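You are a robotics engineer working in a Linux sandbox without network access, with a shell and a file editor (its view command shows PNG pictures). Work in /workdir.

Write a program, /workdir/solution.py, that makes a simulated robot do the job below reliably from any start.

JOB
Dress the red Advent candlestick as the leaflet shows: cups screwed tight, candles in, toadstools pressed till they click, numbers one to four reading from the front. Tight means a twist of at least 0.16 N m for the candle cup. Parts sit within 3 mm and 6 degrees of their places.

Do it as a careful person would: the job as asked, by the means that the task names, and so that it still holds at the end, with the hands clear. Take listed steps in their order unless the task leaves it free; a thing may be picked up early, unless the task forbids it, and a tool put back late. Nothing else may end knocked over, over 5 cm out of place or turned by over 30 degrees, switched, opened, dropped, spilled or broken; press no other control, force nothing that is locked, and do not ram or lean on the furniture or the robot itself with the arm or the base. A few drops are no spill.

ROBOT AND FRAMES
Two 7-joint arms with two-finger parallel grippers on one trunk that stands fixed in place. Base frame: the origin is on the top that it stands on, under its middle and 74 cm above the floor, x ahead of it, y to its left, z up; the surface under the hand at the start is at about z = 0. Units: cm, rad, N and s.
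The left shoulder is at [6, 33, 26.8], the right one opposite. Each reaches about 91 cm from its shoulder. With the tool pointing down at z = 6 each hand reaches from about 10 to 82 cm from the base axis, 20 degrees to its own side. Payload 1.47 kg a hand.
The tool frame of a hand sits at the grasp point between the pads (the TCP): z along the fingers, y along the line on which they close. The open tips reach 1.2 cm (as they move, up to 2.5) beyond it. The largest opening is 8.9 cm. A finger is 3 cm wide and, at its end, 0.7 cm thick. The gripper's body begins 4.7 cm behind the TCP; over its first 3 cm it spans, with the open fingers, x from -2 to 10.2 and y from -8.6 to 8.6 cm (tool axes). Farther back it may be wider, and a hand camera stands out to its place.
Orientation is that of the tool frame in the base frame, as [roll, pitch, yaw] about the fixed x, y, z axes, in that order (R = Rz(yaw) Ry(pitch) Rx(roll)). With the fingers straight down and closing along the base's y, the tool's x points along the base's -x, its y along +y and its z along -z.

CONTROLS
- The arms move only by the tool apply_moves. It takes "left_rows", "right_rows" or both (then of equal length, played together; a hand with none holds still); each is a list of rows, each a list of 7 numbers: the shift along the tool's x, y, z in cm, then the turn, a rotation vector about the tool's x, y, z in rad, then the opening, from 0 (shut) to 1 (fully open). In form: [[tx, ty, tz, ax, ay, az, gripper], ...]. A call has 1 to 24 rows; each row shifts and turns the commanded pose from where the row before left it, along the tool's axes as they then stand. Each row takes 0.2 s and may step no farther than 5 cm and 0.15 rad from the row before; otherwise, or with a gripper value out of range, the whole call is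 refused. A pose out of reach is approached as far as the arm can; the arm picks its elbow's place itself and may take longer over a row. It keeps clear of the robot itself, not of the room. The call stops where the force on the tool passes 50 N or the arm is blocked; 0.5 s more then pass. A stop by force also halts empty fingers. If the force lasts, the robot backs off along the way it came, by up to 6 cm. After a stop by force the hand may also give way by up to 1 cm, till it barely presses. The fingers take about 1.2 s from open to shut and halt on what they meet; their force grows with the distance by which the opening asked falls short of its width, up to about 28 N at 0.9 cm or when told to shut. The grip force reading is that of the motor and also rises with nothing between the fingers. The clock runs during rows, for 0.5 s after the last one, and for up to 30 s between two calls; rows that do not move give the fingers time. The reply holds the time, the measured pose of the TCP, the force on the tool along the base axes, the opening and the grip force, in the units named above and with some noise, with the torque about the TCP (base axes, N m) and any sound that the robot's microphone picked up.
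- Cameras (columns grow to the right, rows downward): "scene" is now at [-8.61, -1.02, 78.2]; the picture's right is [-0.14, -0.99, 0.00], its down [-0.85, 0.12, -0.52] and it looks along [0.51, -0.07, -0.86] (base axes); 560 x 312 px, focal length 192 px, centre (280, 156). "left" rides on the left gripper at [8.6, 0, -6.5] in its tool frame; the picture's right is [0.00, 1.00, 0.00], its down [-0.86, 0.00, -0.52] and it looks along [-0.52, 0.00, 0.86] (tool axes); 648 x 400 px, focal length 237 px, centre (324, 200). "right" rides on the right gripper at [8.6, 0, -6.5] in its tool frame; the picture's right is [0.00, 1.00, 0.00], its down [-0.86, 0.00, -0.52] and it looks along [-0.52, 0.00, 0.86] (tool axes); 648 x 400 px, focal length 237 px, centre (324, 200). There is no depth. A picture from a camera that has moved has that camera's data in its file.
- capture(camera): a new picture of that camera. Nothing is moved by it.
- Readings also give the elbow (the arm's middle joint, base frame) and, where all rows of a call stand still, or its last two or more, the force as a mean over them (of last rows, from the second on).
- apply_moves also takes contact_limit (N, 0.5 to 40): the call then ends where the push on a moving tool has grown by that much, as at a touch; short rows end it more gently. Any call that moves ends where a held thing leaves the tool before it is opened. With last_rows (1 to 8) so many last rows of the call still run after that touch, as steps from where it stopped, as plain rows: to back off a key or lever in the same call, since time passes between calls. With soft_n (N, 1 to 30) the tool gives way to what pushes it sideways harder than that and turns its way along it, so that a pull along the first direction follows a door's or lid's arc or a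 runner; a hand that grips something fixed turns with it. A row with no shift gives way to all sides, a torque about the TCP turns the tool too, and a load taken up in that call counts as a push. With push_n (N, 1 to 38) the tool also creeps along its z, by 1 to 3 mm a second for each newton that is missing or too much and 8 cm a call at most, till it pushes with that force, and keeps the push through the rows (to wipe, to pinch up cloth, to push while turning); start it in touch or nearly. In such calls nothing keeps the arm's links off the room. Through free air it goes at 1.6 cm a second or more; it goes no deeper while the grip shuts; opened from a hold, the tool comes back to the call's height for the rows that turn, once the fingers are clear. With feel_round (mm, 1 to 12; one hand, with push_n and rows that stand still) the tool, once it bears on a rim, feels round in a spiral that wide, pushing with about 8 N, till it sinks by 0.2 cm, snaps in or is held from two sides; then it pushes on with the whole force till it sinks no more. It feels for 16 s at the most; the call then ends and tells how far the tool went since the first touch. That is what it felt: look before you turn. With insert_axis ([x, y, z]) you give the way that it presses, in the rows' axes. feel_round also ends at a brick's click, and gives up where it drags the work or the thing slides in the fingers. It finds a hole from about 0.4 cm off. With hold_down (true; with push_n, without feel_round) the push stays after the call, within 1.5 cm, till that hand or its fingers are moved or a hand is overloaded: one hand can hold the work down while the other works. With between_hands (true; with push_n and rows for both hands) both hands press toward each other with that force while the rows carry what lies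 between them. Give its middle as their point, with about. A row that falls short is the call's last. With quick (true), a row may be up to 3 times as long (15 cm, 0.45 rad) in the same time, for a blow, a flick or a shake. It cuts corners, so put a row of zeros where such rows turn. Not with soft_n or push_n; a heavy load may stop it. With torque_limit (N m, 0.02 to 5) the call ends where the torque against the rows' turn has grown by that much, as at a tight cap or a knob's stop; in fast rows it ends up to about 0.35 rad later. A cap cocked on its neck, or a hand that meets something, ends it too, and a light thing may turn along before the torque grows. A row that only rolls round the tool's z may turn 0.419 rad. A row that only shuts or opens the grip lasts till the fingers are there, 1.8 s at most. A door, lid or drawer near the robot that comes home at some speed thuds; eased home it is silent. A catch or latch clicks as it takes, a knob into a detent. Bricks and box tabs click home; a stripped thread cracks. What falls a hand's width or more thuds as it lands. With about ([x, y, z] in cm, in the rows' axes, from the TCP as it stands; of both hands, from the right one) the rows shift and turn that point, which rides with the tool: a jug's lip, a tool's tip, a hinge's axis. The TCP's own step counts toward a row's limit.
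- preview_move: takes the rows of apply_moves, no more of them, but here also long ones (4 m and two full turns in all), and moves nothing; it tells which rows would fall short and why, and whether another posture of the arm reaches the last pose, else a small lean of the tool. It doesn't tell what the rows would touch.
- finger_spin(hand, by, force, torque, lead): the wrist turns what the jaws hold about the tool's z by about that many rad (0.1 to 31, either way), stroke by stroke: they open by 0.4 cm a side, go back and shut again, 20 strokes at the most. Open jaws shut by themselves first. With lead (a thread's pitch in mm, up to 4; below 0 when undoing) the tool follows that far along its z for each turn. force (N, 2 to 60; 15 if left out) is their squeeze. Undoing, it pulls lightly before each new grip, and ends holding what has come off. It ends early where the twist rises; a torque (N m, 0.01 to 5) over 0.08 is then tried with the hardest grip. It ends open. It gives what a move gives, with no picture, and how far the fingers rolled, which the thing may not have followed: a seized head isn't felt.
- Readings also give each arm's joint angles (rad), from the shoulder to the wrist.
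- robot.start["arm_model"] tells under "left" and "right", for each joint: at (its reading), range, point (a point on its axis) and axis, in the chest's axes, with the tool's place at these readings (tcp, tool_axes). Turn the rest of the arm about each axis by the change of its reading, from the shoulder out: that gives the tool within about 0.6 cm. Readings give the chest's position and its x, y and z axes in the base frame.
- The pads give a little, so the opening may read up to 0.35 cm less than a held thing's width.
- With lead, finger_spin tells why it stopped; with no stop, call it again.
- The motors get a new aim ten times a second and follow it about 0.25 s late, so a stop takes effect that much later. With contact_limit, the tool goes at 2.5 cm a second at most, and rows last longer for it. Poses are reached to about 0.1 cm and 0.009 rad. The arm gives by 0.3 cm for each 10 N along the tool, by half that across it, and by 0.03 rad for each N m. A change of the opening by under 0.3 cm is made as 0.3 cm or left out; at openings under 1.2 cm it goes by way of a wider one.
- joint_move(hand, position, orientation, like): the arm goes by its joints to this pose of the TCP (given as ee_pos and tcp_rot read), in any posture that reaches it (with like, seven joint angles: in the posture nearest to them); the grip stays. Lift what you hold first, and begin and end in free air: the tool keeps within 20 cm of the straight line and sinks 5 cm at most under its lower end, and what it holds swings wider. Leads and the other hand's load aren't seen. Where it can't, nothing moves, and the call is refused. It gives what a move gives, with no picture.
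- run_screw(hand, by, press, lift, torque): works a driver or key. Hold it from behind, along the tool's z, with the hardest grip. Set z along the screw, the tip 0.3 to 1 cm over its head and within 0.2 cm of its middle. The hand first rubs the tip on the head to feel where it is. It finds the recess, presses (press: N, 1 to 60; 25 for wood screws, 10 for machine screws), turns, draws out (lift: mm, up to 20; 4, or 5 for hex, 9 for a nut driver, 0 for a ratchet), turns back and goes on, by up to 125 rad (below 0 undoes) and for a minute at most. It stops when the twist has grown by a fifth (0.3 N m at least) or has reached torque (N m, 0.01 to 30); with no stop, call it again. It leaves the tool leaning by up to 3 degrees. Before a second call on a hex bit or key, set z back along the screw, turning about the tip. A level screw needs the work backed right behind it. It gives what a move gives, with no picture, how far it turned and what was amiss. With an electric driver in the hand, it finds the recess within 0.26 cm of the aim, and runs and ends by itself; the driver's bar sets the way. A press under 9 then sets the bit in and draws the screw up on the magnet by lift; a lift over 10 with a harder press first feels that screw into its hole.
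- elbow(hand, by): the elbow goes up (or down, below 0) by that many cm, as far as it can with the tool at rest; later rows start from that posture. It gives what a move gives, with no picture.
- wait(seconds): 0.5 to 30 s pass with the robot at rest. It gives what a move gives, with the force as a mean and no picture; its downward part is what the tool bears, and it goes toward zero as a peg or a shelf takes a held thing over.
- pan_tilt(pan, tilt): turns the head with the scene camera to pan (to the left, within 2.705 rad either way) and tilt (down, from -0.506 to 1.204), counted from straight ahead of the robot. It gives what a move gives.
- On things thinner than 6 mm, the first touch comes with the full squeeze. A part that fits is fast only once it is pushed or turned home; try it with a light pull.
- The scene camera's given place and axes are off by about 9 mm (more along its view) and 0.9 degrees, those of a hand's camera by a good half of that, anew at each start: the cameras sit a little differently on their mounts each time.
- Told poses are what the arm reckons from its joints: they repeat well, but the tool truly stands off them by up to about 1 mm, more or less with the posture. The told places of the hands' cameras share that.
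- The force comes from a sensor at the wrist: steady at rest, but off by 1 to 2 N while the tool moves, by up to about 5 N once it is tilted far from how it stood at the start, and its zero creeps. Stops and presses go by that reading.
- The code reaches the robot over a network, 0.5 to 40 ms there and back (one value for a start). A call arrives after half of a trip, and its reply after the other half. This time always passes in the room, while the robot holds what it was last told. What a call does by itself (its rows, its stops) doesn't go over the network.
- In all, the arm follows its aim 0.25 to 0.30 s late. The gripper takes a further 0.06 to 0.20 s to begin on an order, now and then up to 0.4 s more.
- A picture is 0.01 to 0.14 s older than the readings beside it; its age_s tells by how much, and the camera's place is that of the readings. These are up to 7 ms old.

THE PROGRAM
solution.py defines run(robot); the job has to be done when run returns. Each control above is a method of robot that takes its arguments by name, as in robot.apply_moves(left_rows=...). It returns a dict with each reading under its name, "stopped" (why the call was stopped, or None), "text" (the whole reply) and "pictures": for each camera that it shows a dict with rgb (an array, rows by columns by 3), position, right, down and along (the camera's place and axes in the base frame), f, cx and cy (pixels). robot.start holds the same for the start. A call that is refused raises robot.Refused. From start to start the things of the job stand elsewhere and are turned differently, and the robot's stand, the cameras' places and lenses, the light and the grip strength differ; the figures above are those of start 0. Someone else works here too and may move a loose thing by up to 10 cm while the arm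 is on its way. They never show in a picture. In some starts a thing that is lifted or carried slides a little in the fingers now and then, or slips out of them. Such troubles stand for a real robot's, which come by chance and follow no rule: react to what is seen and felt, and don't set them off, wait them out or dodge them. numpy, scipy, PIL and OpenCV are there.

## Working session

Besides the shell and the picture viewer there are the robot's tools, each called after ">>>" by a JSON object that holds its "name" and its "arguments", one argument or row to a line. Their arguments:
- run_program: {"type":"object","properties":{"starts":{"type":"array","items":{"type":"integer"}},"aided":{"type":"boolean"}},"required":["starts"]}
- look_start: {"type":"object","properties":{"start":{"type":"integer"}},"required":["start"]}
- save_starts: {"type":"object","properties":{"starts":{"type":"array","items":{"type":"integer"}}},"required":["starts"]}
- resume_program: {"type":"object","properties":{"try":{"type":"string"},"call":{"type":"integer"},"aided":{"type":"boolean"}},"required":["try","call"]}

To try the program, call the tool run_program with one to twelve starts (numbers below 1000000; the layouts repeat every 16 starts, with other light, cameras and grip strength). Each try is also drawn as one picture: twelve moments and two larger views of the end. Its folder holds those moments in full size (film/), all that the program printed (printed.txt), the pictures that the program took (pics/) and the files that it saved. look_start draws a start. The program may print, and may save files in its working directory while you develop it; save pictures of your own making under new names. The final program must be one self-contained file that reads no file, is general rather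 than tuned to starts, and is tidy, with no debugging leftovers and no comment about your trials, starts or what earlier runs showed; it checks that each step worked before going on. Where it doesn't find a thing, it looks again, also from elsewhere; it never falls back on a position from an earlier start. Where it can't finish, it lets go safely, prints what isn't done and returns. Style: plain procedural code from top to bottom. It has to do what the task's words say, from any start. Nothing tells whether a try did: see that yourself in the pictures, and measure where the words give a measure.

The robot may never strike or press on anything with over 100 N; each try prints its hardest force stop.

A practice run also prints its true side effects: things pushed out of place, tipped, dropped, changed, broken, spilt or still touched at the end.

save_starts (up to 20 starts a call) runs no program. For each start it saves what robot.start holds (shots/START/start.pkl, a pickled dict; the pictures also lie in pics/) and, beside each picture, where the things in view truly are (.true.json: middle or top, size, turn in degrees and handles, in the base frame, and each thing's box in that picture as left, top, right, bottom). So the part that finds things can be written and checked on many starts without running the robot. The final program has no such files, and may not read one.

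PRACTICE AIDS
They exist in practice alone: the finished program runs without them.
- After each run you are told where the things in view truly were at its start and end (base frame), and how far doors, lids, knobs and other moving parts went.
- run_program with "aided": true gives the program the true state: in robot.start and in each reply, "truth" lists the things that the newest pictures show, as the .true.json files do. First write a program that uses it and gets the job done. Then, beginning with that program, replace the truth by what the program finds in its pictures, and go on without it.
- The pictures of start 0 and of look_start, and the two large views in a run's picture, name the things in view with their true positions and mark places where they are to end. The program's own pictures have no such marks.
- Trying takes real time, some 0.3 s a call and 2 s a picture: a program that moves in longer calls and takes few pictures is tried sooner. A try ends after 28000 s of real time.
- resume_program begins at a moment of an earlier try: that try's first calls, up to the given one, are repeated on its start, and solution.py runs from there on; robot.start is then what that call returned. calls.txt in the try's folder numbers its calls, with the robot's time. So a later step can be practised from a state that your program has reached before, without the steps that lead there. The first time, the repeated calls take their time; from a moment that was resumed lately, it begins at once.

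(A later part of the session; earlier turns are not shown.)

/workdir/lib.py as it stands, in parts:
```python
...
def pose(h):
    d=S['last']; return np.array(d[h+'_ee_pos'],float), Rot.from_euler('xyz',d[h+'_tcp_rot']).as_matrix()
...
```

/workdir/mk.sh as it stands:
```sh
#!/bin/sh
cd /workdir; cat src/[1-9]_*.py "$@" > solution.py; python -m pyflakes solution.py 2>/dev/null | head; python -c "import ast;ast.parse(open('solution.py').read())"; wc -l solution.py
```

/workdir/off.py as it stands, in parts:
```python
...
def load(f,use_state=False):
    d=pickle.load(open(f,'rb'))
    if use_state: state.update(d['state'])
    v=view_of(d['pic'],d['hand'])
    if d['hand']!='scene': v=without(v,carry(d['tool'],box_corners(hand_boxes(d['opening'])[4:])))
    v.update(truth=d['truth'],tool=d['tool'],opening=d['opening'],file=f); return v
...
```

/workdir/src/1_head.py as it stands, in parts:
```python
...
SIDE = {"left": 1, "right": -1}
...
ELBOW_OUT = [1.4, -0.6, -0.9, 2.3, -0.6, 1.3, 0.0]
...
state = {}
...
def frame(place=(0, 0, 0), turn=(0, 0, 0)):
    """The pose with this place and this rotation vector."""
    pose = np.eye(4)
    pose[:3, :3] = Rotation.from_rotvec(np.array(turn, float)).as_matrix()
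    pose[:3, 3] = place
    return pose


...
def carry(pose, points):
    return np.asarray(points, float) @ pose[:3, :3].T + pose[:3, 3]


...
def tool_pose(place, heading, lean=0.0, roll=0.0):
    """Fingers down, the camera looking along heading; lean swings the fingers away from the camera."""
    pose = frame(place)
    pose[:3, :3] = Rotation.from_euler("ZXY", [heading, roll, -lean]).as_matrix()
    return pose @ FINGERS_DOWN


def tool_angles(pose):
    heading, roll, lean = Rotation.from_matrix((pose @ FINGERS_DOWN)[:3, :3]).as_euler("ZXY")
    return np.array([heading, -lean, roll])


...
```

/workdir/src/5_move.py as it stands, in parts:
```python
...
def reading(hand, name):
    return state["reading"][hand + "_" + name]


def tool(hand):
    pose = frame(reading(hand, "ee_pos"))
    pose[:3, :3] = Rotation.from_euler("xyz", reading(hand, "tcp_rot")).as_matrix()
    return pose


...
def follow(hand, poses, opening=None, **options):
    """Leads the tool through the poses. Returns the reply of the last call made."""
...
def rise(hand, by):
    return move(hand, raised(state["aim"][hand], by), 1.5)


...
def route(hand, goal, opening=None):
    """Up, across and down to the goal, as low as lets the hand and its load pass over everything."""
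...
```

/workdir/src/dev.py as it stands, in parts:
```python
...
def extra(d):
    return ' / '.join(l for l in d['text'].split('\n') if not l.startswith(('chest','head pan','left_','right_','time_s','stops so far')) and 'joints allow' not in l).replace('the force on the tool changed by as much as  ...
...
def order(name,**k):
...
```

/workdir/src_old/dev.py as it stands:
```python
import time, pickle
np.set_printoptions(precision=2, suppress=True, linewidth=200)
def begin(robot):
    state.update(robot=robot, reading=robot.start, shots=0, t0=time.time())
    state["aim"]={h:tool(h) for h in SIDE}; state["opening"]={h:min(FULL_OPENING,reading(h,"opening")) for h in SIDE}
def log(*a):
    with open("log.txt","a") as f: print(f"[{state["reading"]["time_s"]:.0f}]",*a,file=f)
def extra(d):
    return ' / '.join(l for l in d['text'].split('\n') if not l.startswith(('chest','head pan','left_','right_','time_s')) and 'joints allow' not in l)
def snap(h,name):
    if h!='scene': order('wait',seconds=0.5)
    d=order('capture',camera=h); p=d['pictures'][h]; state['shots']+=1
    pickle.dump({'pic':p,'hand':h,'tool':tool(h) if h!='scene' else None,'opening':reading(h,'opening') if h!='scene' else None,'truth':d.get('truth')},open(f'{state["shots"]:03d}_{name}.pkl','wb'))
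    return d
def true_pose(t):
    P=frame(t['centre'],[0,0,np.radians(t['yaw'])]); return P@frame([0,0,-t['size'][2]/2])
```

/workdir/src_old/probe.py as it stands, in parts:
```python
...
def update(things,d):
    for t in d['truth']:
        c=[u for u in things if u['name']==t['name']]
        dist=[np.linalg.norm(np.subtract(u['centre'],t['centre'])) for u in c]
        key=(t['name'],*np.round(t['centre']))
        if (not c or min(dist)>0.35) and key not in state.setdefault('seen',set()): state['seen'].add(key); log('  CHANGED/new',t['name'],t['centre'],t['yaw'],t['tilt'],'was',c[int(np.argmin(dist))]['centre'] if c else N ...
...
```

```bash
cd /workdir && cat src/2_shapes.py src/3_see.py
```

```text
# ---------------------------------------------------------------- what the things look like

def circle(x, y, radius, count=16):
    angles = np.arange(count) * 2 * np.pi / count
    return np.column_stack([x + radius * np.cos(angles), y + radius * np.sin(angles)])


def rectangle(x, y, half_x, half_y):
    return np.array([x, y]) + np.array([[-1, -1], [1, -1], [1, 1], [-1, 1]]) * [half_x, half_y]


def along_sides(polygon, step):
    """Evenly spread points on a closed polygon, with the direction of its side at each."""
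    points, directions = [], []
    for a, b in zip(polygon, np.roll(polygon, -1, axis=0)):
        count = max(1, round(np.linalg.norm(b - a) / step))
        points += [a + (b - a) * (k + 0.5) / count for k in range(count)]
        directions += [unit(b - a)] * count
    return np.array(points), np.array(directions)


def corners(polygon):
    sides = unit(np.roll(polygon, -1, axis=0) - polygon)
    return polygon[(sides * np.roll(sides, 1, axis=0)).sum(1) < 0.85]


def on_stencil(points):
    return np.asarray(points) * 40 + [120, 20]


def stencil(polygon):
    return cv2.fillPoly(np.zeros((540, 240), np.uint8), [np.int32(np.round(on_stencil(polygon)))], 1)


def solid_shape(section, **pieces):
    """Joins the pieces of a shape. Its bulk is a thinned cloud of all its points, to keep clear of."""
    shape = {name: np.concatenate(points) for name, points in pieces.items()}
    bulk = np.concatenate(pieces["edges"] + pieces.get("skin", []))
    bulk = bulk[np.unique(np.round(bulk / 0.7), axis=0, return_index=True)[1]]
    return {**shape, "section": cv2.erode(section, np.ones((3, 3))), "bulk": bulk}


def turned_shape(profile):
    """A round part, from its radii and heights counted anticlockwise."""
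    profile = np.array(profile, float)
    edges, tangents, skin, normals = [], [], [], []
    for radius, height in corners(profile):
        if radius > 0.2:
            ring = circle(0, 0, 1, int(radius * 21))
            edges.append(np.insert(radius * ring, 2, height, axis=1))
            tangents.append(np.insert(ring[:, ::-1] * [-1, 1], 2, 0, axis=1))
    ring = circle(0, 0, 1, 48)
    for (radius, height), (outward, upward) in zip(*along_sides(profile, 0.22)):
        if radius > 0.2 and upward > 0.05:
            skin.append(np.insert(radius * ring, 2, height, axis=1))
            normals.append(np.insert(upward * ring, 2, -outward, axis=1))
    return solid_shape(stencil(profile), edges=edges, tangents=tangents, skin=skin, normals=normals)


def slab_shape(section, half):
    """A thing cut from a slab that is twice half thick, from its section in x and z."""
    edges, tangents = [], []
    for border in cv2.findContours(section, cv2.RETR_LIST, cv2.CHAIN_APPROX_NONE)[0]:
        polygon = (cv2.approxPolyDP(border, 1.5, True)[:, 0] - on_stencil([0, 0])) / 40
        points, directions = along_sides(polygon, 0.35)
        for face in (-half, half):
            edges.append(np.insert(points, 1, face, axis=1))
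            tangents.append(np.insert(directions, 1, 0, axis=1))
        for across in np.arange(0.13 - half, half, 0.34):
            edges.append(np.insert(corners(polygon), 1, across, axis=1))
            tangents.append(np.tile([0, 1, 0], (len(corners(polygon)), 1)))
    return {**solid_shape(section, edges=edges, tangents=tangents), "half": half}


def sign_shape(stroke):
    """A sign, from the middle line of its numeral."""
    section = stencil(rectangle(0, 0.6, 0.8, 0.6)) | stencil(rectangle(0, 1.55, 1.5, 0.35))
    return slab_shape(cv2.polylines(section, [np.int32(np.round(on_stencil(stroke)))], False, 1, 26), 0.3)


def flat_shape(borders):
    points, directions = (np.concatenate(a) for a in zip(*[along_sides(b, 0.5) for b in borders]))
    return {"edges": np.insert(points, 2, 0, axis=1), "tangents": np.insert(directions, 2, 0, axis=1)}


MOSS = [rectangle(0, 0, 16.3, 4.3), *(circle(x, y, 1.2)[::-1] for x, y in STUDS),
        *(circle(x, y, 0.8, 14)[::-1] for x, y in HOLES), *(rectangle(x, y, 1.6, 0.62)[::-1] for x, y in SLOTS)]
DOME = [(1.5 * np.cos(a), 3.75 + 1.3 * np.sin(a)) for a in np.linspace(0, np.pi / 2, 10)]
SHAPES = {
    "board": flat_shape([rectangle(0, 0, *BOARD_HALF)]),
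    "trough": {**flat_shape(MOSS), "bulk": np.r_[lattice(np.linspace(-17, 17, 25), np.linspace(-5, 5, 8), [0]),
                                                 np.insert(STUDS, 2, 1.1, axis=1)]},
    "cup": turned_shape([(0, 0), (1.2, 0), (1.2, 1.4), (2.0, 1.4), (2.0, 1.54), (1.53, 1.54), (1.53, 3.74), (1.23, 3.74),
                         (1.15, 1.58), (0, 1.58)]),
    "candle": turned_shape([(0, 0), (1.1, 0), (1.1, 10.75), (0.37, 11.93), (0, 11.93)]),
    "toadstool": turned_shape([(0, 0), (0.29, 0), (0.29, 1.2), (0.78, 1.2), (0.55, 3.3), (1.48, 3.3), *DOME]),
    "ring": turned_shape([(0.35, 0), (1.1, 0), (1.1, 1.38), (0.35, 1.38)]),
    "collar": turned_shape([(1.2, 0), (1.8, 0), (1.8, 1.7), (1.2, 1.7)]),
    "block": slab_shape(stencil(rectangle(0, 0.6, 2.05, 0.6)), 1.2),
    "number one": sign_shape([(-0.68, 4.85), (0.15, 5.78), (0.15, 2.0)]),
    "number two": sign_shape([(-0.85, 5.1), (-0.56, 5.6), (0.08, 5.77), (0.68, 5.5), (0.95, 4.92), (0.65, 4.1),
                              (-0.8, 2.35), (0.9, 2.35)]),
    "number three": sign_shape([(-0.9, 5.45), (-0.15, 5.8), (0.6, 5.45), (0.82, 4.9), (0.0, 4.05), (0.84, 3.5),
                                (0.87, 2.65), (0.2, 2.3), (-0.9, 2.33)]),
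    "number four": sign_shape([(1.2, 3.15), (-1.13, 3.15), (0.5, 5.75), (0.5, 2.0)]),
}
HOLDERS = {"toadstool": "ring", "candle": "collar"}


def bulk(kind, pose):
    return carry(pose, SHAPES[kind]["bulk"])


def surface(kind):
    return np.concatenate([SHAPES[kind][name] for name in ("edges", "skin") if name in SHAPES[kind]])


def middle(kind, pose):
    return carry(pose, SHAPES[kind]["edges"].mean(0))


def fingertip(opening):
    """How far the tips stand beyond the TCP."""
    return np.sqrt(5.5 ** 2 - (opening / 2 - 0.9) ** 2) - 3.0


def hand_boxes(opening):
    """The hand as boxes in the tool frame, each as its lower and upper corner: four of the body, then the fingers."""
    tip, gap = fingertip(opening), opening / 2
    boxes = [[[-2.2, -5.2, -8], [2.2, 5.2, -4.7]], [[-3.8, -5.2, -15], [3.8, 5.2, -8]],
             [[-5, -5, -27], [5, 5, -15]], [[3.8, -1.7, -10], [10.2, 1.7, -4.7]]]
    for near, far, top, end in ((0, 0.7, -1, 0), (0, 1.3, -4, -1), (0, 2.2, -5.2, -4), (0.5, 4.3, -8, -5.2)):
        for a, b in ((gap + near, gap + far), (-gap - far, -gap - near)):
            boxes.append([[-1.5, a, tip + top], [1.5, b, tip + end]])
    return np.array(boxes)


def box_corners(boxes):
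    return boxes[:, lattice([0, 1], [0, 1], [0, 1]).astype(int), [0, 1, 2]]


# ---------------------------------------------------------------- pictures

def view_of(picture, name):
    """A picture with its field of edges: their doubled direction, at a length that stays below 1."""
    rgb = picture["rgb"].astype(np.float32)
    told = np.eye(4)
    told[:3] = np.column_stack([picture[key] for key in ("right", "down", "along", "position")])
    light = np.log(cv2.GaussianBlur(rgb, (0, 0), 0.7) + 14)
    slope = (cv2.Sobel(light, -1, 1, 0) + 1j * cv2.Sobel(light, -1, 0, 1)) / 8
    doubled = (slope ** 2).sum(2)
    doubled /= abs(doubled) + 0.045 ** 2
    return {"camera": name, "told": told, "f": picture["f"], "centre": np.array([picture["cx"], picture["cy"]]) - 0.5,
            "rgb": rgb, "field": np.dstack([doubled.real, doubled.imag]).astype(np.float32),
            "open": np.ones(rgb.shape[:2], np.float32), "blurred": {}}


def without(view, clouds):
    """The view with the patches left out that these clouds of points cover."""
    free = np.ones_like(view["open"])
    for points in clouds:
        cv2.fillConvexPoly(free, cv2.convexHull(np.int32(project(view, points).clip(-3000, 3000))), 0)
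    free = cv2.erode(free, np.ones((5, 5)))
    return {**view, "open": view["open"] * free, "field": view["field"] * free[..., None], "blurred": {}}


def camera(view):
    return view["told"] @ state["mount"][view["camera"]]


def project(view, points):
    local = carry(inverse(camera(view)), points)
    return view["f"] * local[..., :2] / np.maximum(local[..., 2:], 0.5) + view["centre"]


def on_level(view, pixels, height):
    """Where the rays through the pixels meet a level plane."""
    eye = camera(view)
    rays = np.insert((pixels - view["centre"]) / view["f"], 2, 1, axis=-1) @ eye[:3, :3].T
    return eye[:3, 3] + rays * (height - eye[2, 3]) / rays[..., 2:]


def sample(image, pixels):
    if not pixels.size:
        return np.zeros(pixels.shape[:2] + image.shape[2:], image.dtype)
    return cv2.remap(image, pixels.astype(np.float32), None, cv2.INTER_LINEAR)


# ---------------------------------------------------------------- matching outlines

def over(name, half, points):
    return (abs(carry(inverse(state[name]), points)[..., :2]) < half).all(-1)


def ground(points):
    """The height of the table, the board or the trough under these points."""
    moss = points[..., 2] - carry(inverse(state["trough"]), points)[..., 2]
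    return np.where(over("trough", TROUGH_HALF, points), moss, BOARD_TOP * over("board", BOARD_HALF, points))


def hidden_below(kind, pose):
    """The height up to which a standing part is hidden by its holder or by the trough."""
    if kind not in PARTS or not upright(pose):
        return -np.inf
    return max(BOARD_TOP + PARTS[kind]["holder"], ground(pose[:3, 3])) - 0.05


def outline(kind, pose, view):
    """The points of a thing that show as edges, and the direction across the edge at each."""
    shape, eye = SHAPES[kind], carry(inverse(pose), camera(view)[:3, 3])
    points = shape["edges"]
    across = unit(np.cross(eye - points, shape["tangents"]))
    if "skin" in shape:
        grazing = abs((unit(eye - shape["skin"]) * shape["normals"]).sum(1)) < 0.066
        points, across = np.r_[points, shape["skin"][grazing]], np.r_[across, shape["normals"][grazing]]
    shown = carry(pose, points)[:, 2] > hidden_below(kind, pose)
    if "section" in shape:
        x, y, z = (points[:, None] + unit(eye - points)[:, None] * np.geomspace(0.12, 6, 30)[:, None]).T
        x, y = (np.hypot(x, y), 0) if "skin" in shape else (x, y)
        shown &= ~(sample(shape["section"], on_stencil(np.dstack([x, z]))) & (abs(y) < shape.get("half", 1) - 0.02)).any(0)
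    return carry(pose, points[shown]), across[shown] @ pose[:3, :3].T


def agreement(kind, pose, views, shifts, blur, least_seen=None):
    """For each shift of the pose, the share of the outline that lies along edges in the pictures."""
    total, seen = np.zeros(len(shifts)), np.zeros(len(shifts))
    for view in views:
        points, across = outline(kind, shifted(pose, shifts.mean(0)), view)
        if not len(points):
            continue
        if blur not in view["blurred"]:
            view["blurred"][blur] = np.dstack([cv2.GaussianBlur(view["field"], (0, 0), blur), view["open"]])
        pick = slice(None, None, 1 + int(len(points) * blur / 120))
        found = sample(view["blurred"][blur], project(view, points[pick] + (shifts - shifts.mean(0))[:, None]))
        x, y = unit(across[pick] @ camera(view)[:3, :2]).T
        total += (found[..., 0] * (x * x - y * y) + found[..., 1] * 2 * x * y).mean(1)
        seen += found[..., 2].mean(1)
    return total / np.maximum(seen, (least_seen or (0.35 if kind == "trough" else 0.55)) * len(views))


def match(kind, pose, views, least_seen=None):
    return agreement(kind, pose, views, np.zeros((1, 3)), 0.5, least_seen)[0]


def best_shift(kind, poses, views, shifts, blur=1.5):
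    scores = np.array([agreement(kind, pose, views, shifts, blur) for pose in poses])
    which, where = np.unravel_index(scores.argmax(), scores.shape)
    return shifted(poses[which], shifts[where])


def gaps(kind, pose, view, reach):
    """Outline points that have an edge within reach pixels: place, pixels per cm of shift, and gap in pixels."""
    points, across = outline(kind, pose, view)
    eye = camera(view)
    flat = across @ eye[:3, :2]
    steps = np.arange(-reach - 1.5, reach + 1.51, 0.25)
    pixels = project(view, points)[:, None] + steps[:, None] * unit(flat)[:, None]
    colours = sample(view["rgb"], pixels)
    change = gaussian_filter1d(colours, 2.5, axis=1, order=1) * 4 / (colours.mean((1, 2), keepdims=True) + 12)
    change = change[..., 1] - change[..., 0] if kind == "trough" else np.linalg.norm(change, axis=2)
    before, here, after = change[:, 5:-7], change[:, 6:-6], change[:, 7:-5]
    peaks = np.where((here >= before) & (here > after), here, 0) / (1 + (steps[6:-6] / reach) ** 2)
    rows, best = np.arange(len(points)), peaks.argmax(1)
    a, b, c = before[rows, best], here[rows, best], after[rows, best]
    gap = steps[6:-6][best] + 0.125 * (a - c) / np.minimum(a - 2 * b + c, -1e-6)
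    good = (peaks[rows, best] > 0.035) & (sample(view["open"], pixels).min(1) > 0.99)
    scale = view["f"] / np.maximum((points - eye[:3, 3]) @ eye[:3, 2], 0.5) / np.linalg.norm(flat, axis=1)
    return points[good], (across * scale[:, None])[good], gap[good]


def slopes(points, across, pivot):
    """How the gaps change with a shift and a turn about the pivot, in the pivot's axes."""
    return np.column_stack([across @ pivot[:3, :3], np.cross(points - pivot[:3, 3], across) @ pivot[:3, :3]])


def solve(slope, gap, reach, drift, spread):
    """A robust least squares step; drift is the way gone so far and spread what is likely of it."""
    step, firmness = np.zeros(len(spread)), 1 / np.maximum(spread, 1e-5) ** 2
    for _ in range(4):
        weighted = slope.T / (1 + ((gap - slope @ step) / max(0.45, reach / 4)) ** 2)
        step = np.linalg.solve(weighted @ slope + np.diag(firmness), weighted @ gap - firmness * drift)
    return step


def refine(kind, pose, views, spread, reaches=(3, 2, 1.5, 1.5), pivot=None):
    """Fits the pose to the pictures; spread tells how far it may shift along and turn about the pivot's axes."""
    drift = np.zeros(6)
    pivot = frame(middle(kind, pose)) if pivot is None else pivot
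    for reach in reaches:
        points, across, gap = (np.concatenate(a) for a in zip(*[gaps(kind, pose, v, reach) for v in views]))
        step = solve(slopes(points, across, pivot), gap, reach, drift, np.array(spread))
        pose, drift = pivot @ frame(step[:3], step[3:]) @ inverse(pivot) @ pose, drift + step
    return pose


# ---------------------------------------------------------------- finding the trough and the board

def trough_in(view):
    poses = [frame([34, 0, BOARD_TOP + TROUGH_HEIGHT], a * UP) for a in np.radians(np.arange(0, 360, 3))]
    return best_shift("trough", poses, [view], grid(24, 0.8))


def board_in(view, trough):
    poses = [frame([*trough[:2, 3], BOARD_TOP], a * UP) for a in np.radians(np.arange(-10, 10.1, 1))]
    return best_shift("board", poses, [view], grid(28, 0.7))


def trough_near(rough, view, reach, degrees, depths=(0,)):
    """The trough's pose in one picture: within reach of the rough one, turned by one of the degrees."""
    poses = [shifted(rough, depth * camera(view)[:3, 2]) @ frame(turn=a * UP) for a in np.radians(degrees) for depth in depths]
    pose = best_shift("trough", poses, [view], grid(reach, 0.3), 2.5)
    return refine("trough", pose, [view], [2, 2, 2, 0.1, 0.1, 0.1], (8, 6, 4, 3, 2, 1.5))


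def height_over_board(trough):
    """How far the trough's bottom, where it is over the board, would hang above it."""
    bottom = carry(inverse(state["board"]) @ trough, lattice(np.linspace(-17, 17, 35), range(-5, 6), [-TROUGH_HEIGHT]))
    over = (abs(bottom[:, :2]) < BOARD_HALF).all(1)
    return bottom[over, 2].min() if over.any() else bottom[:, 2].min() + BOARD_TOP


def calibrate(hand, views, rough):
    """Finds the trough, and how the hand's camera sits on its mount, in pictures taken from several sides."""
    either_way = [a + half for a in range(-4, 5, 2) for half in (0, 180)]
    fits = [(trough_near(rough, view, 4.5, either_way, np.arange(-3, 3.1)), view) for view in views]
    pose = max(fits, key=lambda fit: match("trough", fit[0], [fit[1]]))[0]
    marks = []
    for fit, view in fits:
        if match("trough", fit, [view]) > 0.6 and fit[:3, 0] @ pose[:3, 0] > 0:
            points, across, gap = gaps("trough", fit, view, 2)
            ray = unit(points + across * (gap / (across ** 2).sum(1))[:, None] - camera(view)[:3, 3])
            plane = unit(across - ray * (across * ray).sum(1, keepdims=True))
            marks.append((view, carry(inverse(fit), points), plane @ camera(view)[:3, :3]))
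    if len(marks) < 3:
        return None
    drift, spread = np.zeros(12), np.array([5, 5, 0.002, 0.1, 0.1, 0.5, 1, 1, 1, 0.02, 0.02, 0.02])
    for reach in (30, 8, 2, 2, 2, 2):
        pose = raised(pose, -height_over_board(pose))
        rows, gap = [], []
        for view, local, plane in marks:
            eye, points = camera(view), carry(pose, local)
            across = plane @ eye[:3, :3].T * view["f"] / np.linalg.norm(points - eye[:3, 3], axis=1, keepdims=True)
            rows.append(np.column_stack([slopes(points, across, pose), -slopes(points, across, eye)]))
            gap.append(((eye[:3, 3] - points) * across).sum(1))
        step = solve(np.concatenate(rows), np.concatenate(gap), reach, drift, spread)
        pose, drift = pose @ frame(step[:3], step[3:6]), drift + step
        state["mount"][hand] = state["mount"][hand] @ frame(step[6:9], step[9:])
    return pose
```

```bash
cd /workdir && cat src/4_spot.py; cat fin.py; ls; grep -n -B12 -A25 "#42[0-9]\]" runs/021_start52/log.txt | cut -c1-260 | head -90
```

```text
# ---------------------------------------------------------------- finding the parts

def attitudes(kind, lying):
    """Poses in which a thing can rest on level ground, with its middle over the origin."""
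    headings = np.arange(0, 360 if lying else 180 if kind == "block" else 1, 15)
    for tilt in PARTS[kind]["tilts"] if lying else [0]:
        for heading in headings:
            pose = frame(turn=np.radians(heading) * UP) @ frame(turn=[np.radians(tilt), 0, 0])
            foot = PARTS[kind]["foot"] if kind in PARTS and not lying else 0
            yield shifted(pose, [*-middle(kind, pose)[:2], foot - bulk(kind, pose)[:, 2].min()])


def fitted(kind, pose, views, reach=0.8):
    """A thing near this pose, fitted to the pictures."""
    spread = [0.5, 0.5, 0.1, 0.01, 0.01, 0.3 * ("half" in SHAPES[kind])] if upright(pose) else [0.5, 0.5, 0.2, 0.2, 0.2, 0.3]
    pose = refine(kind, best_shift(kind, [pose], views, grid(reach, 0.2), 1.0), views, spread)
    return {"kind": kind, "pose": pose, "match": match(kind, pose, views), "views": views}


def colours_at(points, views):
    """The logarithms of the colours that the views show at these points."""
    found = [(view, project(view, points)[None]) for view in views]
    return np.log(6 + np.concatenate([sample(view["rgb"], at)[sample(view["open"], at) > 0.99] for view, at in found]))


def right_colour(part):
    if part["kind"] not in COLOURS:
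        return True
    core = lattice([-0.6, 0, 0.6], [-0.6, 0, 0.6], PARTS[part["kind"]]["waist"] + np.array([0, 0.4, 0.8]))
    board = carry(state["board"], lattice(range(-15, 16, 2), range(-41, 42, 2), [0]))
    inside, grey = colours_at(carry(part["pose"], core), part["views"]), colours_at(board, part["views"])
    if not len(inside) or not len(grey):
        return False
    low, high, share = COLOURS[part["kind"]]
    tints = np.median(np.diff(grey), axis=0) - np.diff(inside)
    return ((tints > low) & (tints < high)).all(1).mean() > share


def clash(one, other):
    """Whether two things would take the same room."""
    a, b = (carry(part["pose"], np.outer(np.linspace(0.15, 0.85, 8), UP) * SHAPES[part["kind"]]["edges"][:, 2].max())
            for part in (one, other))
    return np.linalg.norm(a[:, None] - b, axis=2).min() < 1.1


def likely_spots(kind, views, centre):
    """Places on the ground round the centre that have edges near them in the pictures, or red for a toadstool."""
    spots = centre + grid(22, 0.4)
    spots = spots[carry(inverse(state["board"]), spots)[:, 0] < BOARD_HALF[0] - 1.5]
    spots[:, 2] = ground(spots)
    signs = []
    for view in views:
        if kind == "toadstool":
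            red = np.float32(view["rgb"][..., 0] > 1.3 * view["rgb"][..., 1:].sum(2) + 10)
            busy = cv2.blur(red, (41, 41)) > 0.03
        else:
            busy = cv2.blur(np.linalg.norm(view["field"], axis=2), (21, 21)) > 0.2
        signs.append(sample(np.float32(busy), project(view, spots + 2 * UP)[None])[0])
    return spots[np.mean(signs, axis=0) > 0.45]


def sightings(kind, lying, views, centre):
    """The likeliest poses of a kind of thing round the centre."""
    poses, spots, found = list(attitudes(kind, lying)), likely_spots(kind, views, centre), []
    tiles = np.unique(spots[:, :2] // (9 if len(poses) > 1 else 4), axis=0, return_inverse=True)[1].ravel()
    scores = np.zeros((len(poses), len(spots)))
    for tile in np.unique(tiles):
        scores[:, tiles == tile] = [agreement(kind, pose, views, spots[tiles == tile], 1.5) for pose in poses]
    while len(found) < 10 and scores.max(initial=0) > 0.1:
        which, where = np.unravel_index(scores.argmax(), scores.shape)
        found.append(fitted(kind, shifted(poses[which], spots[where]), views))
        similar = [np.linalg.norm(turn_of(inverse(poses[which]) @ pose)) < 1 for pose in poses]
        scores[np.ix_(similar, np.linalg.norm(spots - spots[where], axis=1) < 2)] = 0
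    return found


def best_of(kinds, lying, surveys):
    found = [thing for kind in set(kinds) for survey in surveys for thing in sightings(kind, lying, **survey)]
    return sorted(found, key=lambda thing: -thing["match"])


def find_holders(surveys):
    """Finds the blocks that the signs stand in and the empty rings of the toadstools."""
    for kind, count, least in (("block", 4, 0.4), ("ring", 3, 0.55)):
        for thing in best_of([kind], False, surveys):
            free = over("board", BOARD_HALF, thing["pose"][:3, 3]) and not over("trough", TROUGH_HALF + 1, thing["pose"][:3, 3])
            if count and free and thing["match"] > least and not any(clash(thing, other) for other in state["holders"]):
                state["holders"].append(thing)
                count -= 1


def missing():
    """The kinds of the parts that are neither in place nor known to lie about."""
    kinds = [job[0] for job in JOBS if job not in state["placed"]]
    for part in state["loose"]:
        kinds.remove(part["kind"])
    return kinds


def admit(parts, least):
    """Takes sightings for true that match well enough; better than that where a close look has refuted one before."""
    for part in parts:
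        doubt = 0.06 * sum(other["kind"] == part["kind"] and clash(part, other) for other in state["refuted"])
        if part["match"] > least + doubt and part["kind"] in missing() and right_colour(part):
            if not any(clash(part, other) for other in state["loose"] + placed_parts()):
                state["loose"].append(part)


def signs_in_blocks(surveys):
    """The missing signs, shared out among the blocks so that they match best in all."""
    blocks = [block for block in state["holders"] if block["kind"] == "block"
              and not any(clash(block, part) for part in state["loose"])]
    numbers, table = [number for number in NUMBERS if number in missing()], []
    for block in blocks:
        views = min(surveys, key=lambda survey: np.linalg.norm(survey["centre"] - block["pose"][:3, 3]))["views"]
        poses = [block["pose"] @ frame(PARTS[NUMBERS[0]]["foot"] * UP, half * UP) for half in (0, np.pi)]
        table.append([max((fitted(number, pose, views, 0) for pose in poses), key=lambda sign: sign["match"])
                      for number in numbers])
    scores = np.reshape([[sign["match"] for sign in row] for row in table], (len(blocks), len(numbers)))
    return [table[row][column] for row, column in zip(*linear_sum_assignment(-scores))]


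def find_parts(surveys, lenience=0.0):
    """Adds the missing parts that the surveys show to the loose ones. Any long edge is half a lying candle."""
    admit(signs_in_blocks(surveys), 0.27 - lenience)
    admit(best_of(set(missing()) - set(NUMBERS), False, surveys), 0.5 - lenience)
    admit(best_of(set(missing()) - {"candle"}, True, surveys), 0.34 - lenience)
    admit(best_of(set(missing()) & {"candle"}, True, surveys), 0.56 - 2 * lenience)
import sys,glob,pickle,numpy as np
sys.argv=sys.argv
exec(open('/workdir/off.py').read())
ims=[]
for r in sys.argv[1:]:
    vs=loads(r,'inspect')[-4:]
    T=state['trough']
    v=max(vs,key=lambda v:camera(v)[:3,2]@T[:3,1])
    pts=project(v,carry(T,lattice([-17,17],[-5,5],[-3,13.5])))
    x0,y0=np.maximum(pts.min(0),0).astype(int); x1,y1=np.minimum(pts.max(0),[648,400]).astype(int)
    im=(255*(v['rgb']/255)**0.7).astype(np.uint8)[y0:y1,x0:x1,::-1][::-1,::-1]
    s=min(480/im.shape[1],300/im.shape[0]); im=cv2.resize(np.ascontiguousarray(im),None,fx=s,fy=s,interpolation=cv2.INTER_CUBIC)
    cv2.putText(im,r,(3,12),0,0.45,(0,255,255),1); ims.append(im)
mont('/workdir/v/a.png',ims,4)
cal0.pkl
cals.pkl
crop.py
e1.py
e2.py
e3.py
ed.py
fin.py
fitp.txt
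lib.py
main.py
mk.sh
mont.py
off.py
pics
pv.py
runs
shots
solution.py
src
src_016
src_old
start0
t1.py
t10.py
t11.py
t12.py
t13.py
t14.py
t15.py
t16.py
t17.py
t18.py
t19.py
t2.py
t20.py
t21.py
t22.py
t3.py
t4.py
t5.py
t6.py
t7.py
t8.py
t9.py
t_ba.py
t_cal.py
t_cal2.py
t_fit.py
t_hov.py
t_lay.py
t_num.py
t_ov.py
t_prof.py
t_rect.py
v
136-[954 #402]        apply_ r {'contact_limit': 9} [20.15  1.53  8.13] F [ 0.1 -0.3 -0.8] [-86.4  19.1   0.2] op 2.89 q7 2.276 stopped in row 9 (right hand): CONTACT
137-[954 #402]    feel_for -> True
138-[958 #408]        apply_ r {} [20.14  1.53  7.83] F [-0.4  0.4  8.8] [-86.5  19.1   0.6] op 2.89 q7 2.278 heard: snap
139-[959 #409]    insert -> True
140-[964 #413]    track_trough -> True shot 48 [20.28  0.36  3.98] [-176.47   -0.48    0.01]
141-[964 #413]      fitted stands_in shot 48 toadstool m=0.68 [20.26  0.37  2.81] tilt=0.6 T: toadstool d=[-0.03  0.04 -0.03] tilt=1 yaw=168.0 moved [-0.03  0.01  0.03] [ 8.43 -1.21 -1.17]
142-[964 #413]    sits -> True
143-[964 #413]    press_home -> True
144-[964 #413] fit_part ===== number one (-12.6, -3.0)
145-[966 #415]    approach -> right (0, True, 0.83, 0.6) [ 30.62 -32.3    1.2 ]
146-[967 #417]      fitted pick shot 49 number one m=0.79 [ 30.62 -32.3    1.22] tilt=0.2 T:r one sign d=[ 0.07  0.1  -0.07] tilt=0 yaw=-90.0 moved [ 0.   -0.01  0.02] 
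147-[967 #417]      fitted pick shot 49 number one m=0.59 [ 30.62 -32.31   1.17] tilt=0.2 T:r one sign d=[ 0.07  0.11 -0.02] tilt=0 yaw=-90.0 moved [ 0.   -0.02 -0.02] 
148:[980 #425]    pick -> True right op 0.61 angles [-91.  -0.   0.] [-0.04  0.    4.84]
149:[980 #426]       preview r right hand would fall short: row 17 (row 17: joint 6, 7 at its end (1 is at the shoulder); short by 1.3 cm and 0.052 rad; another posture of the arm reaches the last pose)
150:[982 #429]       preview r right hand would fall short: row 14 (row 14: joint 6, 7 at its end (1 is at the shoulder); short by 2.2 cm and 0.017 rad; another posture of the arm reaches the last pose)
151:[982 #429]    insert -> False
152-[988 #432]        apply_ r {'contact_limit': 3} [ 30.82 -32.27   7.18] F [0.6 0.1 0.7] [-91.3  -0.3   0.5] op 0.61 q7 1.007 stopped in row 11 (right hand): CONTACT
153-[991 #434]    put_down -> None
154-[991 #435]       preview r right hand would fall short: row 13, 14, 15 (row 13: joint 6, 7 at its end (1 is at the shoulder); short by 0.6 cm and 0.244 rad; another posture of the arm reaches the last pose)
155-[991 #436]       preview r right hand would fall short: row 13, 14 (row 13: joint 6, 7 at its end (1 is at the shoulder); short by 0.5 cm and 0.192 rad; another posture of the arm reaches the last pose)
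156-[991 #437]       preview r right hand would fall short: row 13, 14, 15, 16 (row 13: joint 6, 7 at its end (1 is at the shoulder); short by 0.6 cm and 0.297 rad; another posture of the arm reaches the last pose)
157-[1010 #454]    find_parts -> missing [] ree0.39 two0.42 our0.43 dle0.75 dle0.73 dle0.71 dle0.71 one0.54
158-[1024 #459]    approach -> left (1, True, 0.46, 0.6) [ 30.66 -32.29   1.18]
159-[1025 #461]      fitted pick shot 54 number one m=0.83 [ 30.57 -32.33   1.23] tilt=0.1 T:r one sign d=[ 0.14  0.03 -0.08] tilt=0 yaw=-90.0 moved [-0.09 -0.04  0.05] 
160-[1025 #461]      fitted pick shot 54 number one m=0.57 [ 30.64 -32.28   1.13] tilt=0.3 T:r one sign d=[ 0.08 -0.02  0.02] tilt=0 yaw=-90.0 moved [-0.02  0.02 -0.05] 
161-[1040 #471]    pick -> True left op 0.61 angles [88. -0. -0.] [-0.01 -0.    4.79]
162-[1045 #475]    track_trough -> True shot 55 [41.06  3.52  4.08] [-176.28   -0.08    0.5 ]
163-[1052 #480]    lower -> 0.11 off [-0.02 -0.03] F [0.3, 1.1, 0.4] [ 4. -0. -0.]
164-[1063 #486]    lower -> -0.03 off [-0.03  0.07] F [0.6, 0.9, 0.9] [ 4. -0. -0.]
165-[1069 #489]    lower -> 1.23 off [ 0.03 -0.02] F [0.3, 0.5, 0.5] [ 3. -0. -0.]
166-[1070 #490]        apply_ l {'contact_limit': 4} [41.05  3.53  7.68] F [0.5 0.8 0.2] [ 3.2 -0.1  0.1] op 0.61 q7 -2.484 stopped in row 3 (left hand): CONTACT
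167-[1070 #490]    feel_for -> True
168-[1070 #490]    insert -> True
169-[1074 #494]    track_trough -> True shot 56 [41.06  3.52  4.13] [-176.33   -0.13    0.35]
170-[1074 #494]      fitted stands_in shot 56 number one m=0.74 [41.01  3.55  3.09] tilt=0.2 T:r one sign d=[ 0.09 -0.06 -0.14] tilt=0 yaw=-177.0 moved [-0.05  0.04  0.01] [-12.55  -3.04  -1.04]
171-[1074 #494]    sits -> True
172-[1074 #494] fit_part ===== number two (-4.2, -3.0)
173-[1084 #499]    approach -> right (0, True, 0.84, 0.6) [ 23.18 -23.78   1.11]
174-[1085 #501]      fitted pick shot 57 number two m=0.82 [ 23.11 -23.82   1.14] tilt=0.3 T:r two sign d=[0.07 0.11 0.01] tilt=0 yaw=-90.0 moved [-0.07 -0.05  0.03] 
175-[1085 #501]      fitted pick shot 57 number two m=0.50 [ 23.12 -23.78   1.09] tilt=0.2 T:r two sign d=[0.07 0.07 0.06] tilt=0 yaw=-90.0 moved [-0.06 -0.   -0.03] 
176-[1099 #511]    pick -> True right op 0.61 angles [-91.  -0.  -0.] [-0.02 -0.    4.88]
```

```bash
cd /workdir && grep -n -B25 -A12 "blocked" runs/021_start56/log.txt | cut -c1-280 | head -90; sed -n 415,440p runs/021_start52/calls.txt | cut -c1-200
```

```text
44-[424 #159]        apply_ l {} [23.93 32.91  9.98] F [-0.3 -0.3  0.5] [179.9  -0.    0. ] op 5.03 q7 -0.284 left hand out of reach, approached as far as the arm can: row 1 (row 1: the arm would meet the robot's body; short by 2.3 cm and 0.0 rad)
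45-[424 #160]        apply_ l {} [23.93 32.91  9.98] F [-0.2 -0.3  0.6] [179.9  -0.    0. ] op 5.03 q7 -0.284 left hand out of reach, approached as far as the arm can: row 1 (row 1: the arm would meet the robot's body; short by 2.4 cm and 0.0 rad)
46-[425 #161]        apply_ l {} [23.93 32.91  9.98] F [-0.3 -0.2  0.4] [179.9  -0.    0. ] op 5.03 q7 -0.284 left hand out of reach, approached as far as the arm can: row 1 (row 1: the arm would meet the robot's body; short by 2.4 cm and 0.0 rad)
47-[426 #162]        apply_ l {} [23.93 32.91  9.98] F [-0.1 -0.3  0.6] [179.9  -0.    0. ] op 5.03 q7 -0.284 left hand out of reach, approached as far as the arm can: row 1 (row 1: the arm would meet the robot's body; short by 2.4 cm and 0.0 rad)
48-[429 #164]    pick -> False left op 4.25 angles [180.  -0.   0.] None
49-[447 #180]    find_parts -> missing [] two0.42 ree0.41 our0.48 one0.56 dle0.79 dle0.77 dle0.71 dle0.71 cup0.69 ool0.67 oolL0.66 oolL0.60 cup0.71
50-[453 #182]    approach -> left (10, True, 1.15, 3.05) [23.87 32.9   0.94]
51-[454 #184]      fitted pick shot 29 cup m=0.78 [23.92 32.89  1.02] tilt=0.0 T:candle cup d=[-0.02  0.01 -0.09] tilt=0 yaw=-91.0 moved [ 0.05 -0.01  0.08] 
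52-[454 #184]      fitted pick shot 29 cup m=0.73 [23.88 32.9   0.95] tilt=0.2 T:candle cup d=[ 0.02 -0.01 -0.02] tilt=0 yaw=-91.0 moved [0.01 0.   0.01] 
53-[460 #190]        apply_ l {'contact_limit': 4} [23.89 32.92  9.89] F [-0.1 -0.2  0.6] [149.9  -0.    0.1] op 5.03 q7 -0.808 left hand out of reach, approached as far as the arm can: row 3 (row 3: the arm would meet the robot's body; short by 0.3 cm and 0.0 rad)
54-[461 #191]        apply_ l {} [23.89 32.92  9.9 ] F [-0.2 -0.2  0.5] [149.9  -0.    0.1] op 5.03 q7 -0.808 left hand out of reach, approached as far as the arm can: row 1 (row 1: the arm would meet the robot's body; short by 2.3 cm and 0.0 rad)
55-[462 #192]        apply_ l {} [23.89 32.92  9.9 ] F [-0.4  0.   0.4] [149.9  -0.    0.1] op 5.03 q7 -0.808 left hand out of reach, approached as far as the arm can: row 1 (row 1: the arm would meet the robot's body; short by 2.3 cm and 0.0 rad)
56-[462 #193]        apply_ l {} [23.89 32.92  9.9 ] F [-0.1 -0.1  0.4] [149.9  -0.    0.1] op 5.03 q7 -0.808 left hand out of reach, approached as far as the arm can: row 1 (row 1: the arm would meet the robot's body; short by 2.3 cm and 0.0 rad)
57-[463 #194]        apply_ l {} [23.89 32.92  9.9 ] F [-0.3 -0.2  0.5] [149.9  -0.    0.1] op 5.03 q7 -0.806 left hand out of reach, approached as far as the arm can: row 1 (row 1: the arm would meet the robot's body; short by 2.3 cm and 0.0 rad)
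58-[466 #196]    pick -> False left op 4.25 angles [150.  -0.   0.] None
59-[483 #212]    find_parts -> missing [] two0.42 ree0.41 our0.48 one0.56 dle0.79 dle0.77 dle0.71 dle0.71 cup0.69 ool0.67 oolL0.66 oolL0.60 cup0.70
60-[487 #214]    approach -> left (14, True, 1.15, 3.05) [23.88 32.9   0.95]
61-[488 #216]      fitted pick shot 34 cup m=0.73 [23.9  32.9   0.98] tilt=0.3 T:candle cup d=[ 0.01 -0.01 -0.05] tilt=0 yaw=-91.0 moved [0.02 0.01 0.03] 
62-[488 #216]      fitted pick shot 34 cup m=0.70 [23.88 32.89  0.95] tilt=0.2 T:candle cup d=[ 0.02 -0.   -0.02] tilt=0 yaw=-91.0 moved [ 0. -0.  0.] 
63-[492 #219]        apply_ l {'contact_limit': 4} [23.89 32.91  9.97] F [-0.4 -0.1  0.6] [-150.2    0.1   -0. ] op 5.03 q7 0.237 left hand out of reach, approached as far as the arm can: row 3 (row 3: the arm would meet the robot's body; short by 0.3 cm and 0.0 rad)
64-[493 #220]        apply_ l {} [23.88 32.91  9.97] F [-0.3 -0.1  0.7] [-150.2    0.1   -0. ] op 5.03 q7 0.237 left hand out of reach, approached as far as the arm can: row 1 (row 1: the arm would meet the robot's body; short by 2.4 cm and 0.0 rad)
65-[493 #221]        apply_ l {} [23.88 32.91  9.97] F [-0.4 -0.1  0.8] [-150.2    0.1   -0. ] op 5.03 q7 0.237 left hand out of reach, approached as far as the arm can: row 1 (row 1: the arm would meet the robot's body; short by 2.4 cm and 0.0 rad)
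66-[494 #222]        apply_ l {} [23.88 32.91  9.97] F [-0.4 -0.1  0.5] [-150.2    0.1   -0. ] op 5.03 q7 0.237 left hand out of reach, approached as far as the arm can: row 1 (row 1: the arm would meet the robot's body; short by 2.4 cm and 0.0 rad)
67-[495 #223]        apply_ l {} [23.88 32.91  9.97] F [-0.3 -0.1  0.7] [-150.2    0.1   -0. ] op 5.03 q7 0.237 left hand out of reach, approached as far as the arm can: row 1 (row 1: the arm would meet the robot's body; short by 2.4 cm and 0.0 rad)
68-[498 #225]    pick -> False left op 4.25 angles [-150.   -0.   -0.] None
69:[501 #227]        apply_ l {} [22.9  34.98 19.3 ] F [-0.3 -0.3  0.6] [-80.5  -7.1   0.4] op 8.88 q7 1.169 stopped in row 13 (left hand): the arm was blocked (arm near the robot's body)
70-[513 #239]    find_parts -> missing [] two0.42 ree0.41 our0.48 one0.56 dle0.79 dle0.77 dle0.71 dle0.71 cup0.69 ool0.67 oolL0.66 oolL0.60 cup0.75
71-[515 #241]    approach -> left (7, True, 1.07, 3.05) [23.87 32.89  0.95]
72-[516 #243]      fitted pick shot 38 cup m=0.82 [23.89 32.86  1.03] tilt=0.3 T:candle cup d=[ 0.01  0.05 -0.1 ] tilt=0 yaw=-91.0 moved [ 0.01 -0.03  0.08] 
73-[516 #243]      fitted pick shot 38 cup m=0.77 [23.88 32.9   0.97] tilt=0.2 T:candle cup d=[ 0.02  0.01 -0.04] tilt=0 yaw=-91.0 moved [0.   0.   0.02] 
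74-[527 #250]    pick -> True left op 3.0 angles [105.   0.   0.] [0.02 0.   4.39]
75-[532 #254]    track_trough -> True shot 39 [26.22 -6.35  4.11] [-102.26   -0.05   -0.24]
76-[532 #254]    track_load -> [ 0.02 -0.01  4.4 ] cup m=0.68 [26.22 -6.29  7.93] tilt=0.1 T:candle cup d=[-0.02 -0.01  0.  ] tilt=0 yaw=-73.0
77-[539 #259]    lower -> 0.72 off [-0.03  0.01] F [-0.1, -1.0, -2.3] [123.  -0.  -0.]
78-[539 #259]    insert -> True
79-[544 #263]    track_trough -> True shot 40 [26.24 -6.33  4.12] [-102.16   -0.04   -0.18]
80-[544 #263]      fitted stands_in shot 40 cup m=0.64 [26.25 -6.35  4.54] tilt=0.2 T:candle cup d=[-0.05  0.06 -0.11] tilt=0 yaw=-73.0 moved [ 0.01 -0.02  0.04] [4.22 2.01 0.42]
81-[544 #263]    sits -> True
415 966.1 s apply_moves
416 967.1 s wait
417 967.1 s capture
418 968.3 s apply_moves
419 969.2 s apply_moves
420 973.2 s apply_moves
421 974.1 s apply_moves
422 975.1 s apply_moves
423 976.4 s apply_moves
424 977.6 s apply_moves
425 979.5 s apply_moves
426 979.5 s preview_move
427 979.5 s preview_move
428 982.4 s apply_moves
429 982.5 s preview_move
430 982.5 s preview_move
431 985.2 s apply_moves
432 988.0 s apply_moves
433 989.1 s apply_moves
434 991.2 s apply_moves
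435 991.3 s preview_move
436 991.3 s preview_move
437 991.3 s preview_move
438 991.3 s preview_move
439 996.7 s apply_moves
440 997.7 s apply_moves
```

```bash
cd /workdir && cat src/x_probe.py; grep -n " r " runs/021_start52/log.txt | grep q7 | cut -c1-170 | sed -n 1,40p; python - <<'E'
import pickle
s=pickle.load(open('shots/0/start.pkl','rb'))
for j in s['arm_model']['right']['joints'] if 'joints' in s['arm_model']['right'] else [s['arm_model']['right']]: print(j)
E
```

```text
def run(robot):
    state.update(robot=robot, reading=robot.start, mount={name: np.eye(4) for name in (*SIDE, "scene")}, parked=set(),
                 load=None, loose=[], refuted=[], holders=[], placed=[], board=frame([100, 0, 0]), trough=frame([0, 0, -50]))
    state.update(aim={hand: tool(hand) for hand in SIDE}, opening={hand: FULL_OPENING for hand in SIDE})
    for hand in SIDE: swing_elbow_out(hand)
    hand='right'
    for g in (tool_pose([16.87,14.74,7.67],*np.radians([-27.9,.64,.36])),tool_pose([14.37,14.7,8.01],*np.radians([-78.9,-.11,5.92]))):
        for height in (12,16,22):
          for via in (None,[30,0,22]):
            o=raised(g,height-g[2,3])
            across=sweep(hand,state['aim'][hand],o)
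            if via: across=[shifted(p,[10*np.sin(np.pi*(k+1)/len(across)),0,0]) for k,p in enumerate(across)]
            poses=across+[o,raised(g,3.8),g]
            t=order("preview_move", **{hand + "_rows": rows_through(state["aim"][hand], poses, 1)})["text"]
            log(g[:3,3],height,via,len(poses),t[:420])
89:[792 #277]        apply_ r {'contact_limit': 9} [37.01  1.41  7.72] F [ 0.9  0.2 -0.6] [-176.3   -0.7    0.1] op 2.96 q7 0.515 stopped in row 9 (right hand): CONTACT
91:[798 #284]        apply_ r {} [37.03  1.41  7.61] F [-0.7 -1.9 15. ] [-176.2   -0.8   -0. ] op 2.96 q7 0.51 
92:[798 #285]        apply_ r {} [37.14  1.44  7.56] F [-0.4 -2.1 16. ] [-176.2   -0.4    0.1] op 2.96 q7 0.504 
93:[800 #287]        apply_ r {} [37.08  1.44  7.28] F [ 2.1  0.5 12.6] [-176.2   -0.8    0. ] op 2.96 q7 0.503 heard: snap
108:[835 #313]        apply_ r {'contact_limit': 9} [28.57  0.87  7.48] F [ 0.3 -0.1 -0.2] [-176.6   -0.9    0.2] op 2.96 q7 0.894 stopped in row 8 (right hand): CONTACT
110:[839 #319]        apply_ r {} [28.59  0.86  7.2 ] F [-0.9 -0.8  8.1] [-176.6   -1.    -0.1] op 2.96 q7 0.885 heard: snap
125:[891 #360]        apply_ r {'contact_limit': 3} [ 44.68 -11.95   4.1 ] F [0.1 0.  0.5] [-156.3   -0.     0. ] op 1.56 q7 0.606 stopped in row 19 (right hand): CONTACT
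136:[954 #402]        apply_ r {'contact_limit': 9} [20.15  1.53  8.13] F [ 0.1 -0.3 -0.8] [-86.4  19.1   0.2] op 2.89 q7 2.276 stopped in row 9 (right hand): CONTACT
138:[958 #408]        apply_ r {} [20.14  1.53  7.83] F [-0.4  0.4  8.8] [-86.5  19.1   0.6] op 2.89 q7 2.278 heard: snap
152:[988 #432]        apply_ r {'contact_limit': 3} [ 30.82 -32.27   7.18] F [0.6 0.1 0.7] [-91.3  -0.3   0.5] op 0.61 q7 1.007 stopped in row 11 (right hand): CONTACT
203:[1196 #575]        apply_ r {'contact_limit': 4} [15.87  1.91  7.48] F [0.4 0.9 0.9] [-176.6   -1.2    0.8] op 0.61 q7 1.286 stopped in row 12 (right hand): CONTACT
{'at': [1.29451, -0.71297, -0.72588, 2.15129, -0.4496, 1.56451, -2.43526], 'range': [[-3.05433, 3.05433], [-2.02458, 2.05949], [-3.05433, 3.05433], [-0.05236, 3.15905], [-3.05433, 3.05433], [-1.65806, 3.10669], [-3.05433, 3.05433]], 'point': [[6.0, -33.0, 0.0], [6.0, -33.0, 0.0], [0.77, -51.44, 22.17], [4.93, -49.53, 24.73], [33.21, -29.84, 31.52], [33.21, -29.84, 31.52], [39.0, -24.91, 21.82]], 'axis': [[0.0, 0.0, 1.0], [-0.9621, 0.2728, 0.0], [-0.1785, -0.6293, 0.7564], [-0.5826, 0.6871, 0.4342], [0.7609, 0.6488, -0.0058], [-0.6488, 0.7609, -0.0005], [0.0007, -0.0001, -1.0]], 'slides': [False, False, False, False, False, False, False], 'tcp': [39.01, -24.91, 6.84], 'tool_axes': [[-1.0, 0.0002, -0.0007], [0.0002, 1.0, -0.0001], [0.0007, -0.0001, -1.0]]}
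```

```bash
cd /workdir && cat > src/x_probe.py <<'E'
def run(robot):
    state.update(robot=robot, reading=robot.start, mount={name: np.eye(4) for name in (*SIDE, "scene")}, parked=set(),
                 load=None, loose=[], refuted=[], holders=[], placed=[], board=frame([100, 0, 0]), trough=frame([0, 0, -50]))
    state.update(aim={hand: tool(hand) for hand in SIDE}, opening={hand: reading(hand,'opening') for hand in SIDE})
    hand='right'
    def show(t): print(t, tool(hand)[:3,3], np.degrees(tool_angles(tool(hand))), np.array(reading(hand,'joint angles')), reading(hand,'elbow'))
    def jm(pose,like):
        try:
            r=order("joint_move", hand=hand, position=pose[:3, 3].tolist(), like=like, orientation=Rotation.from_matrix(pose[:3, :3]).as_euler("xyz").tolist())
            state['aim'][hand]=tool(hand); show('ok '+extra(r)); return True
        except robot.Refused as e: print('refused',e); return False
    show('start'); print('left',reading('left','joint angles'))
    rise(hand,10)
    rest = tool_pose([27, 50 * SIDE[hand], 31], 0.85 * np.pi * SIDE[hand])
    follow(hand, route(hand, rest)); show('rest')
    if jm(rest,ELBOW_OUT): return
    for lean in (0.4,0.7,1.0,1.3):
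        wrist=carry(rest,[0,0,-24])
        p=tool_pose(wrist,0.85*np.pi*SIDE[hand],lean)@frame([0,0,24])
        print(lean,p[:3,3],p[:3,2])
        if jm(p,ELBOW_OUT):
            jm(rest,ELBOW_OUT); return
E
./mk.sh src/dev.py src/x_probe.py
```

```text
1408 solution.py
```

>>> {"name": "resume_program", "arguments": {
  "try": "021_start52",
  "call": 413,
  "aided": true
}}

```text
start 52: the program ran to its end; ended at 976 s after 3 calls; force stops 0; side effects: none; picture: runs/022_start52/film.png
truly, at the start (base frame, cm): candle trough middle [28.9, -0.3, 2.9], turned -176.0 degrees; advent candle middle [38.7, 27.2, 6.9], turned -90.0 degrees; advent candle middle [38.7, 35.7, 6.9], turned -90.0 degrees; advent candle middle [46.2, 27.2, 6.9], turned -90.0 degrees; advent candle middle [46.2, 35.7, 6.9], turned -90.0 degrees; number two sign middle [23.2, -23.7, 4.2], turned -90.0 degrees; number three sign middle [23.1, -32.2, 4.2], turned -90.0 degrees; number four sign middle [30.7, -23.8, 4.2], turned -90.0 degrees; candle cup middle [24.7, 28.9, 2.8], turned 6.0 degrees; candle cup middle [23.2, 35.8, 2.8], turned -90.0 degrees; candle cup middle [30.7, 27.2, 2.8], turned -90.0 degrees; candle cup middle [30.7, 35.7, 2.8], turned -90.0 degrees; wooden toadstool middle [36.3, -20.2, 2.4], turned -99.0 degrees; wooden toadstool middle [39.1, -27.8, 3.6], turned -90.0 degrees; wooden toadstool middle [39.1, -34.8, 3.6], turned -90.0 degrees; candlestick leaflet middle [65.9, 6.5, 13.3], turned -88.0 degrees
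truly, at the end (base frame, cm): candle trough middle [28.7, -0.3, 2.9], turned -176.0 degrees; advent candle middle [38.7, 27.2, 6.9], turned -90.0 degrees; advent candle middle [38.7, 35.7, 6.9], turned -90.0 degrees; advent candle middle [46.2, 27.2, 6.9], turned -90.0 degrees; advent candle middle [46.2, 35.7, 6.9], turned -90.0 degrees; number one sign middle [30.7, -32.2, 4.2], turned -90.0 degrees; number two sign middle [23.2, -23.7, 4.2], turned -90.0 degrees; number three sign middle [23.2, -32.2, 4.2], turned -90.0 degrees; number four sign middle [30.7, -23.8, 4.2], turned -90.0 degrees; candle cup middle [33.0, -2.0, 5.9], turned -30.0 degrees; candle cup middle [24.6, -2.5, 5.9], turned -172.0 degrees; candle cup middle [41.4, -1.5, 6.0], turned -94.0 degrees; candle cup middle [16.2, -3.1, 5.8], turned 160.0 degrees; wooden toadstool middle [20.2, 0.4, 5.3], turned 168.0 degrees; wooden toadstool middle [37.0, 1.5, 5.4], turned -86.0 degrees; wooden toadstool middle [28.6, 0.9, 5.4], turned -57.0 degrees
start [20.2   1.54 12.91] [-86.52  19.08   0.57] [ 1.92  0.79 -1.01  1.7  -2.68 -1.29  2.29] [2.4, -10.0, 45.4]
left [0.738, -1.265, -0.71, 2.337, -0.71, 1.888, -0.251]
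rest [ 27.04 -49.98  30.83] [-152.9    -0.29   -0.09] [ 1.6   0.27 -2.46  2.02 -2.96 -1.33  1.75] [9.21, -29.09, 56.1]
ok  [ 27.04 -50.04  31.01] [-153.01   -0.11    0.03] [ 0.74 -1.27 -0.71  2.34 -0.72  1.89 -0.25] [-11.4, -53.68, 39.3]
```

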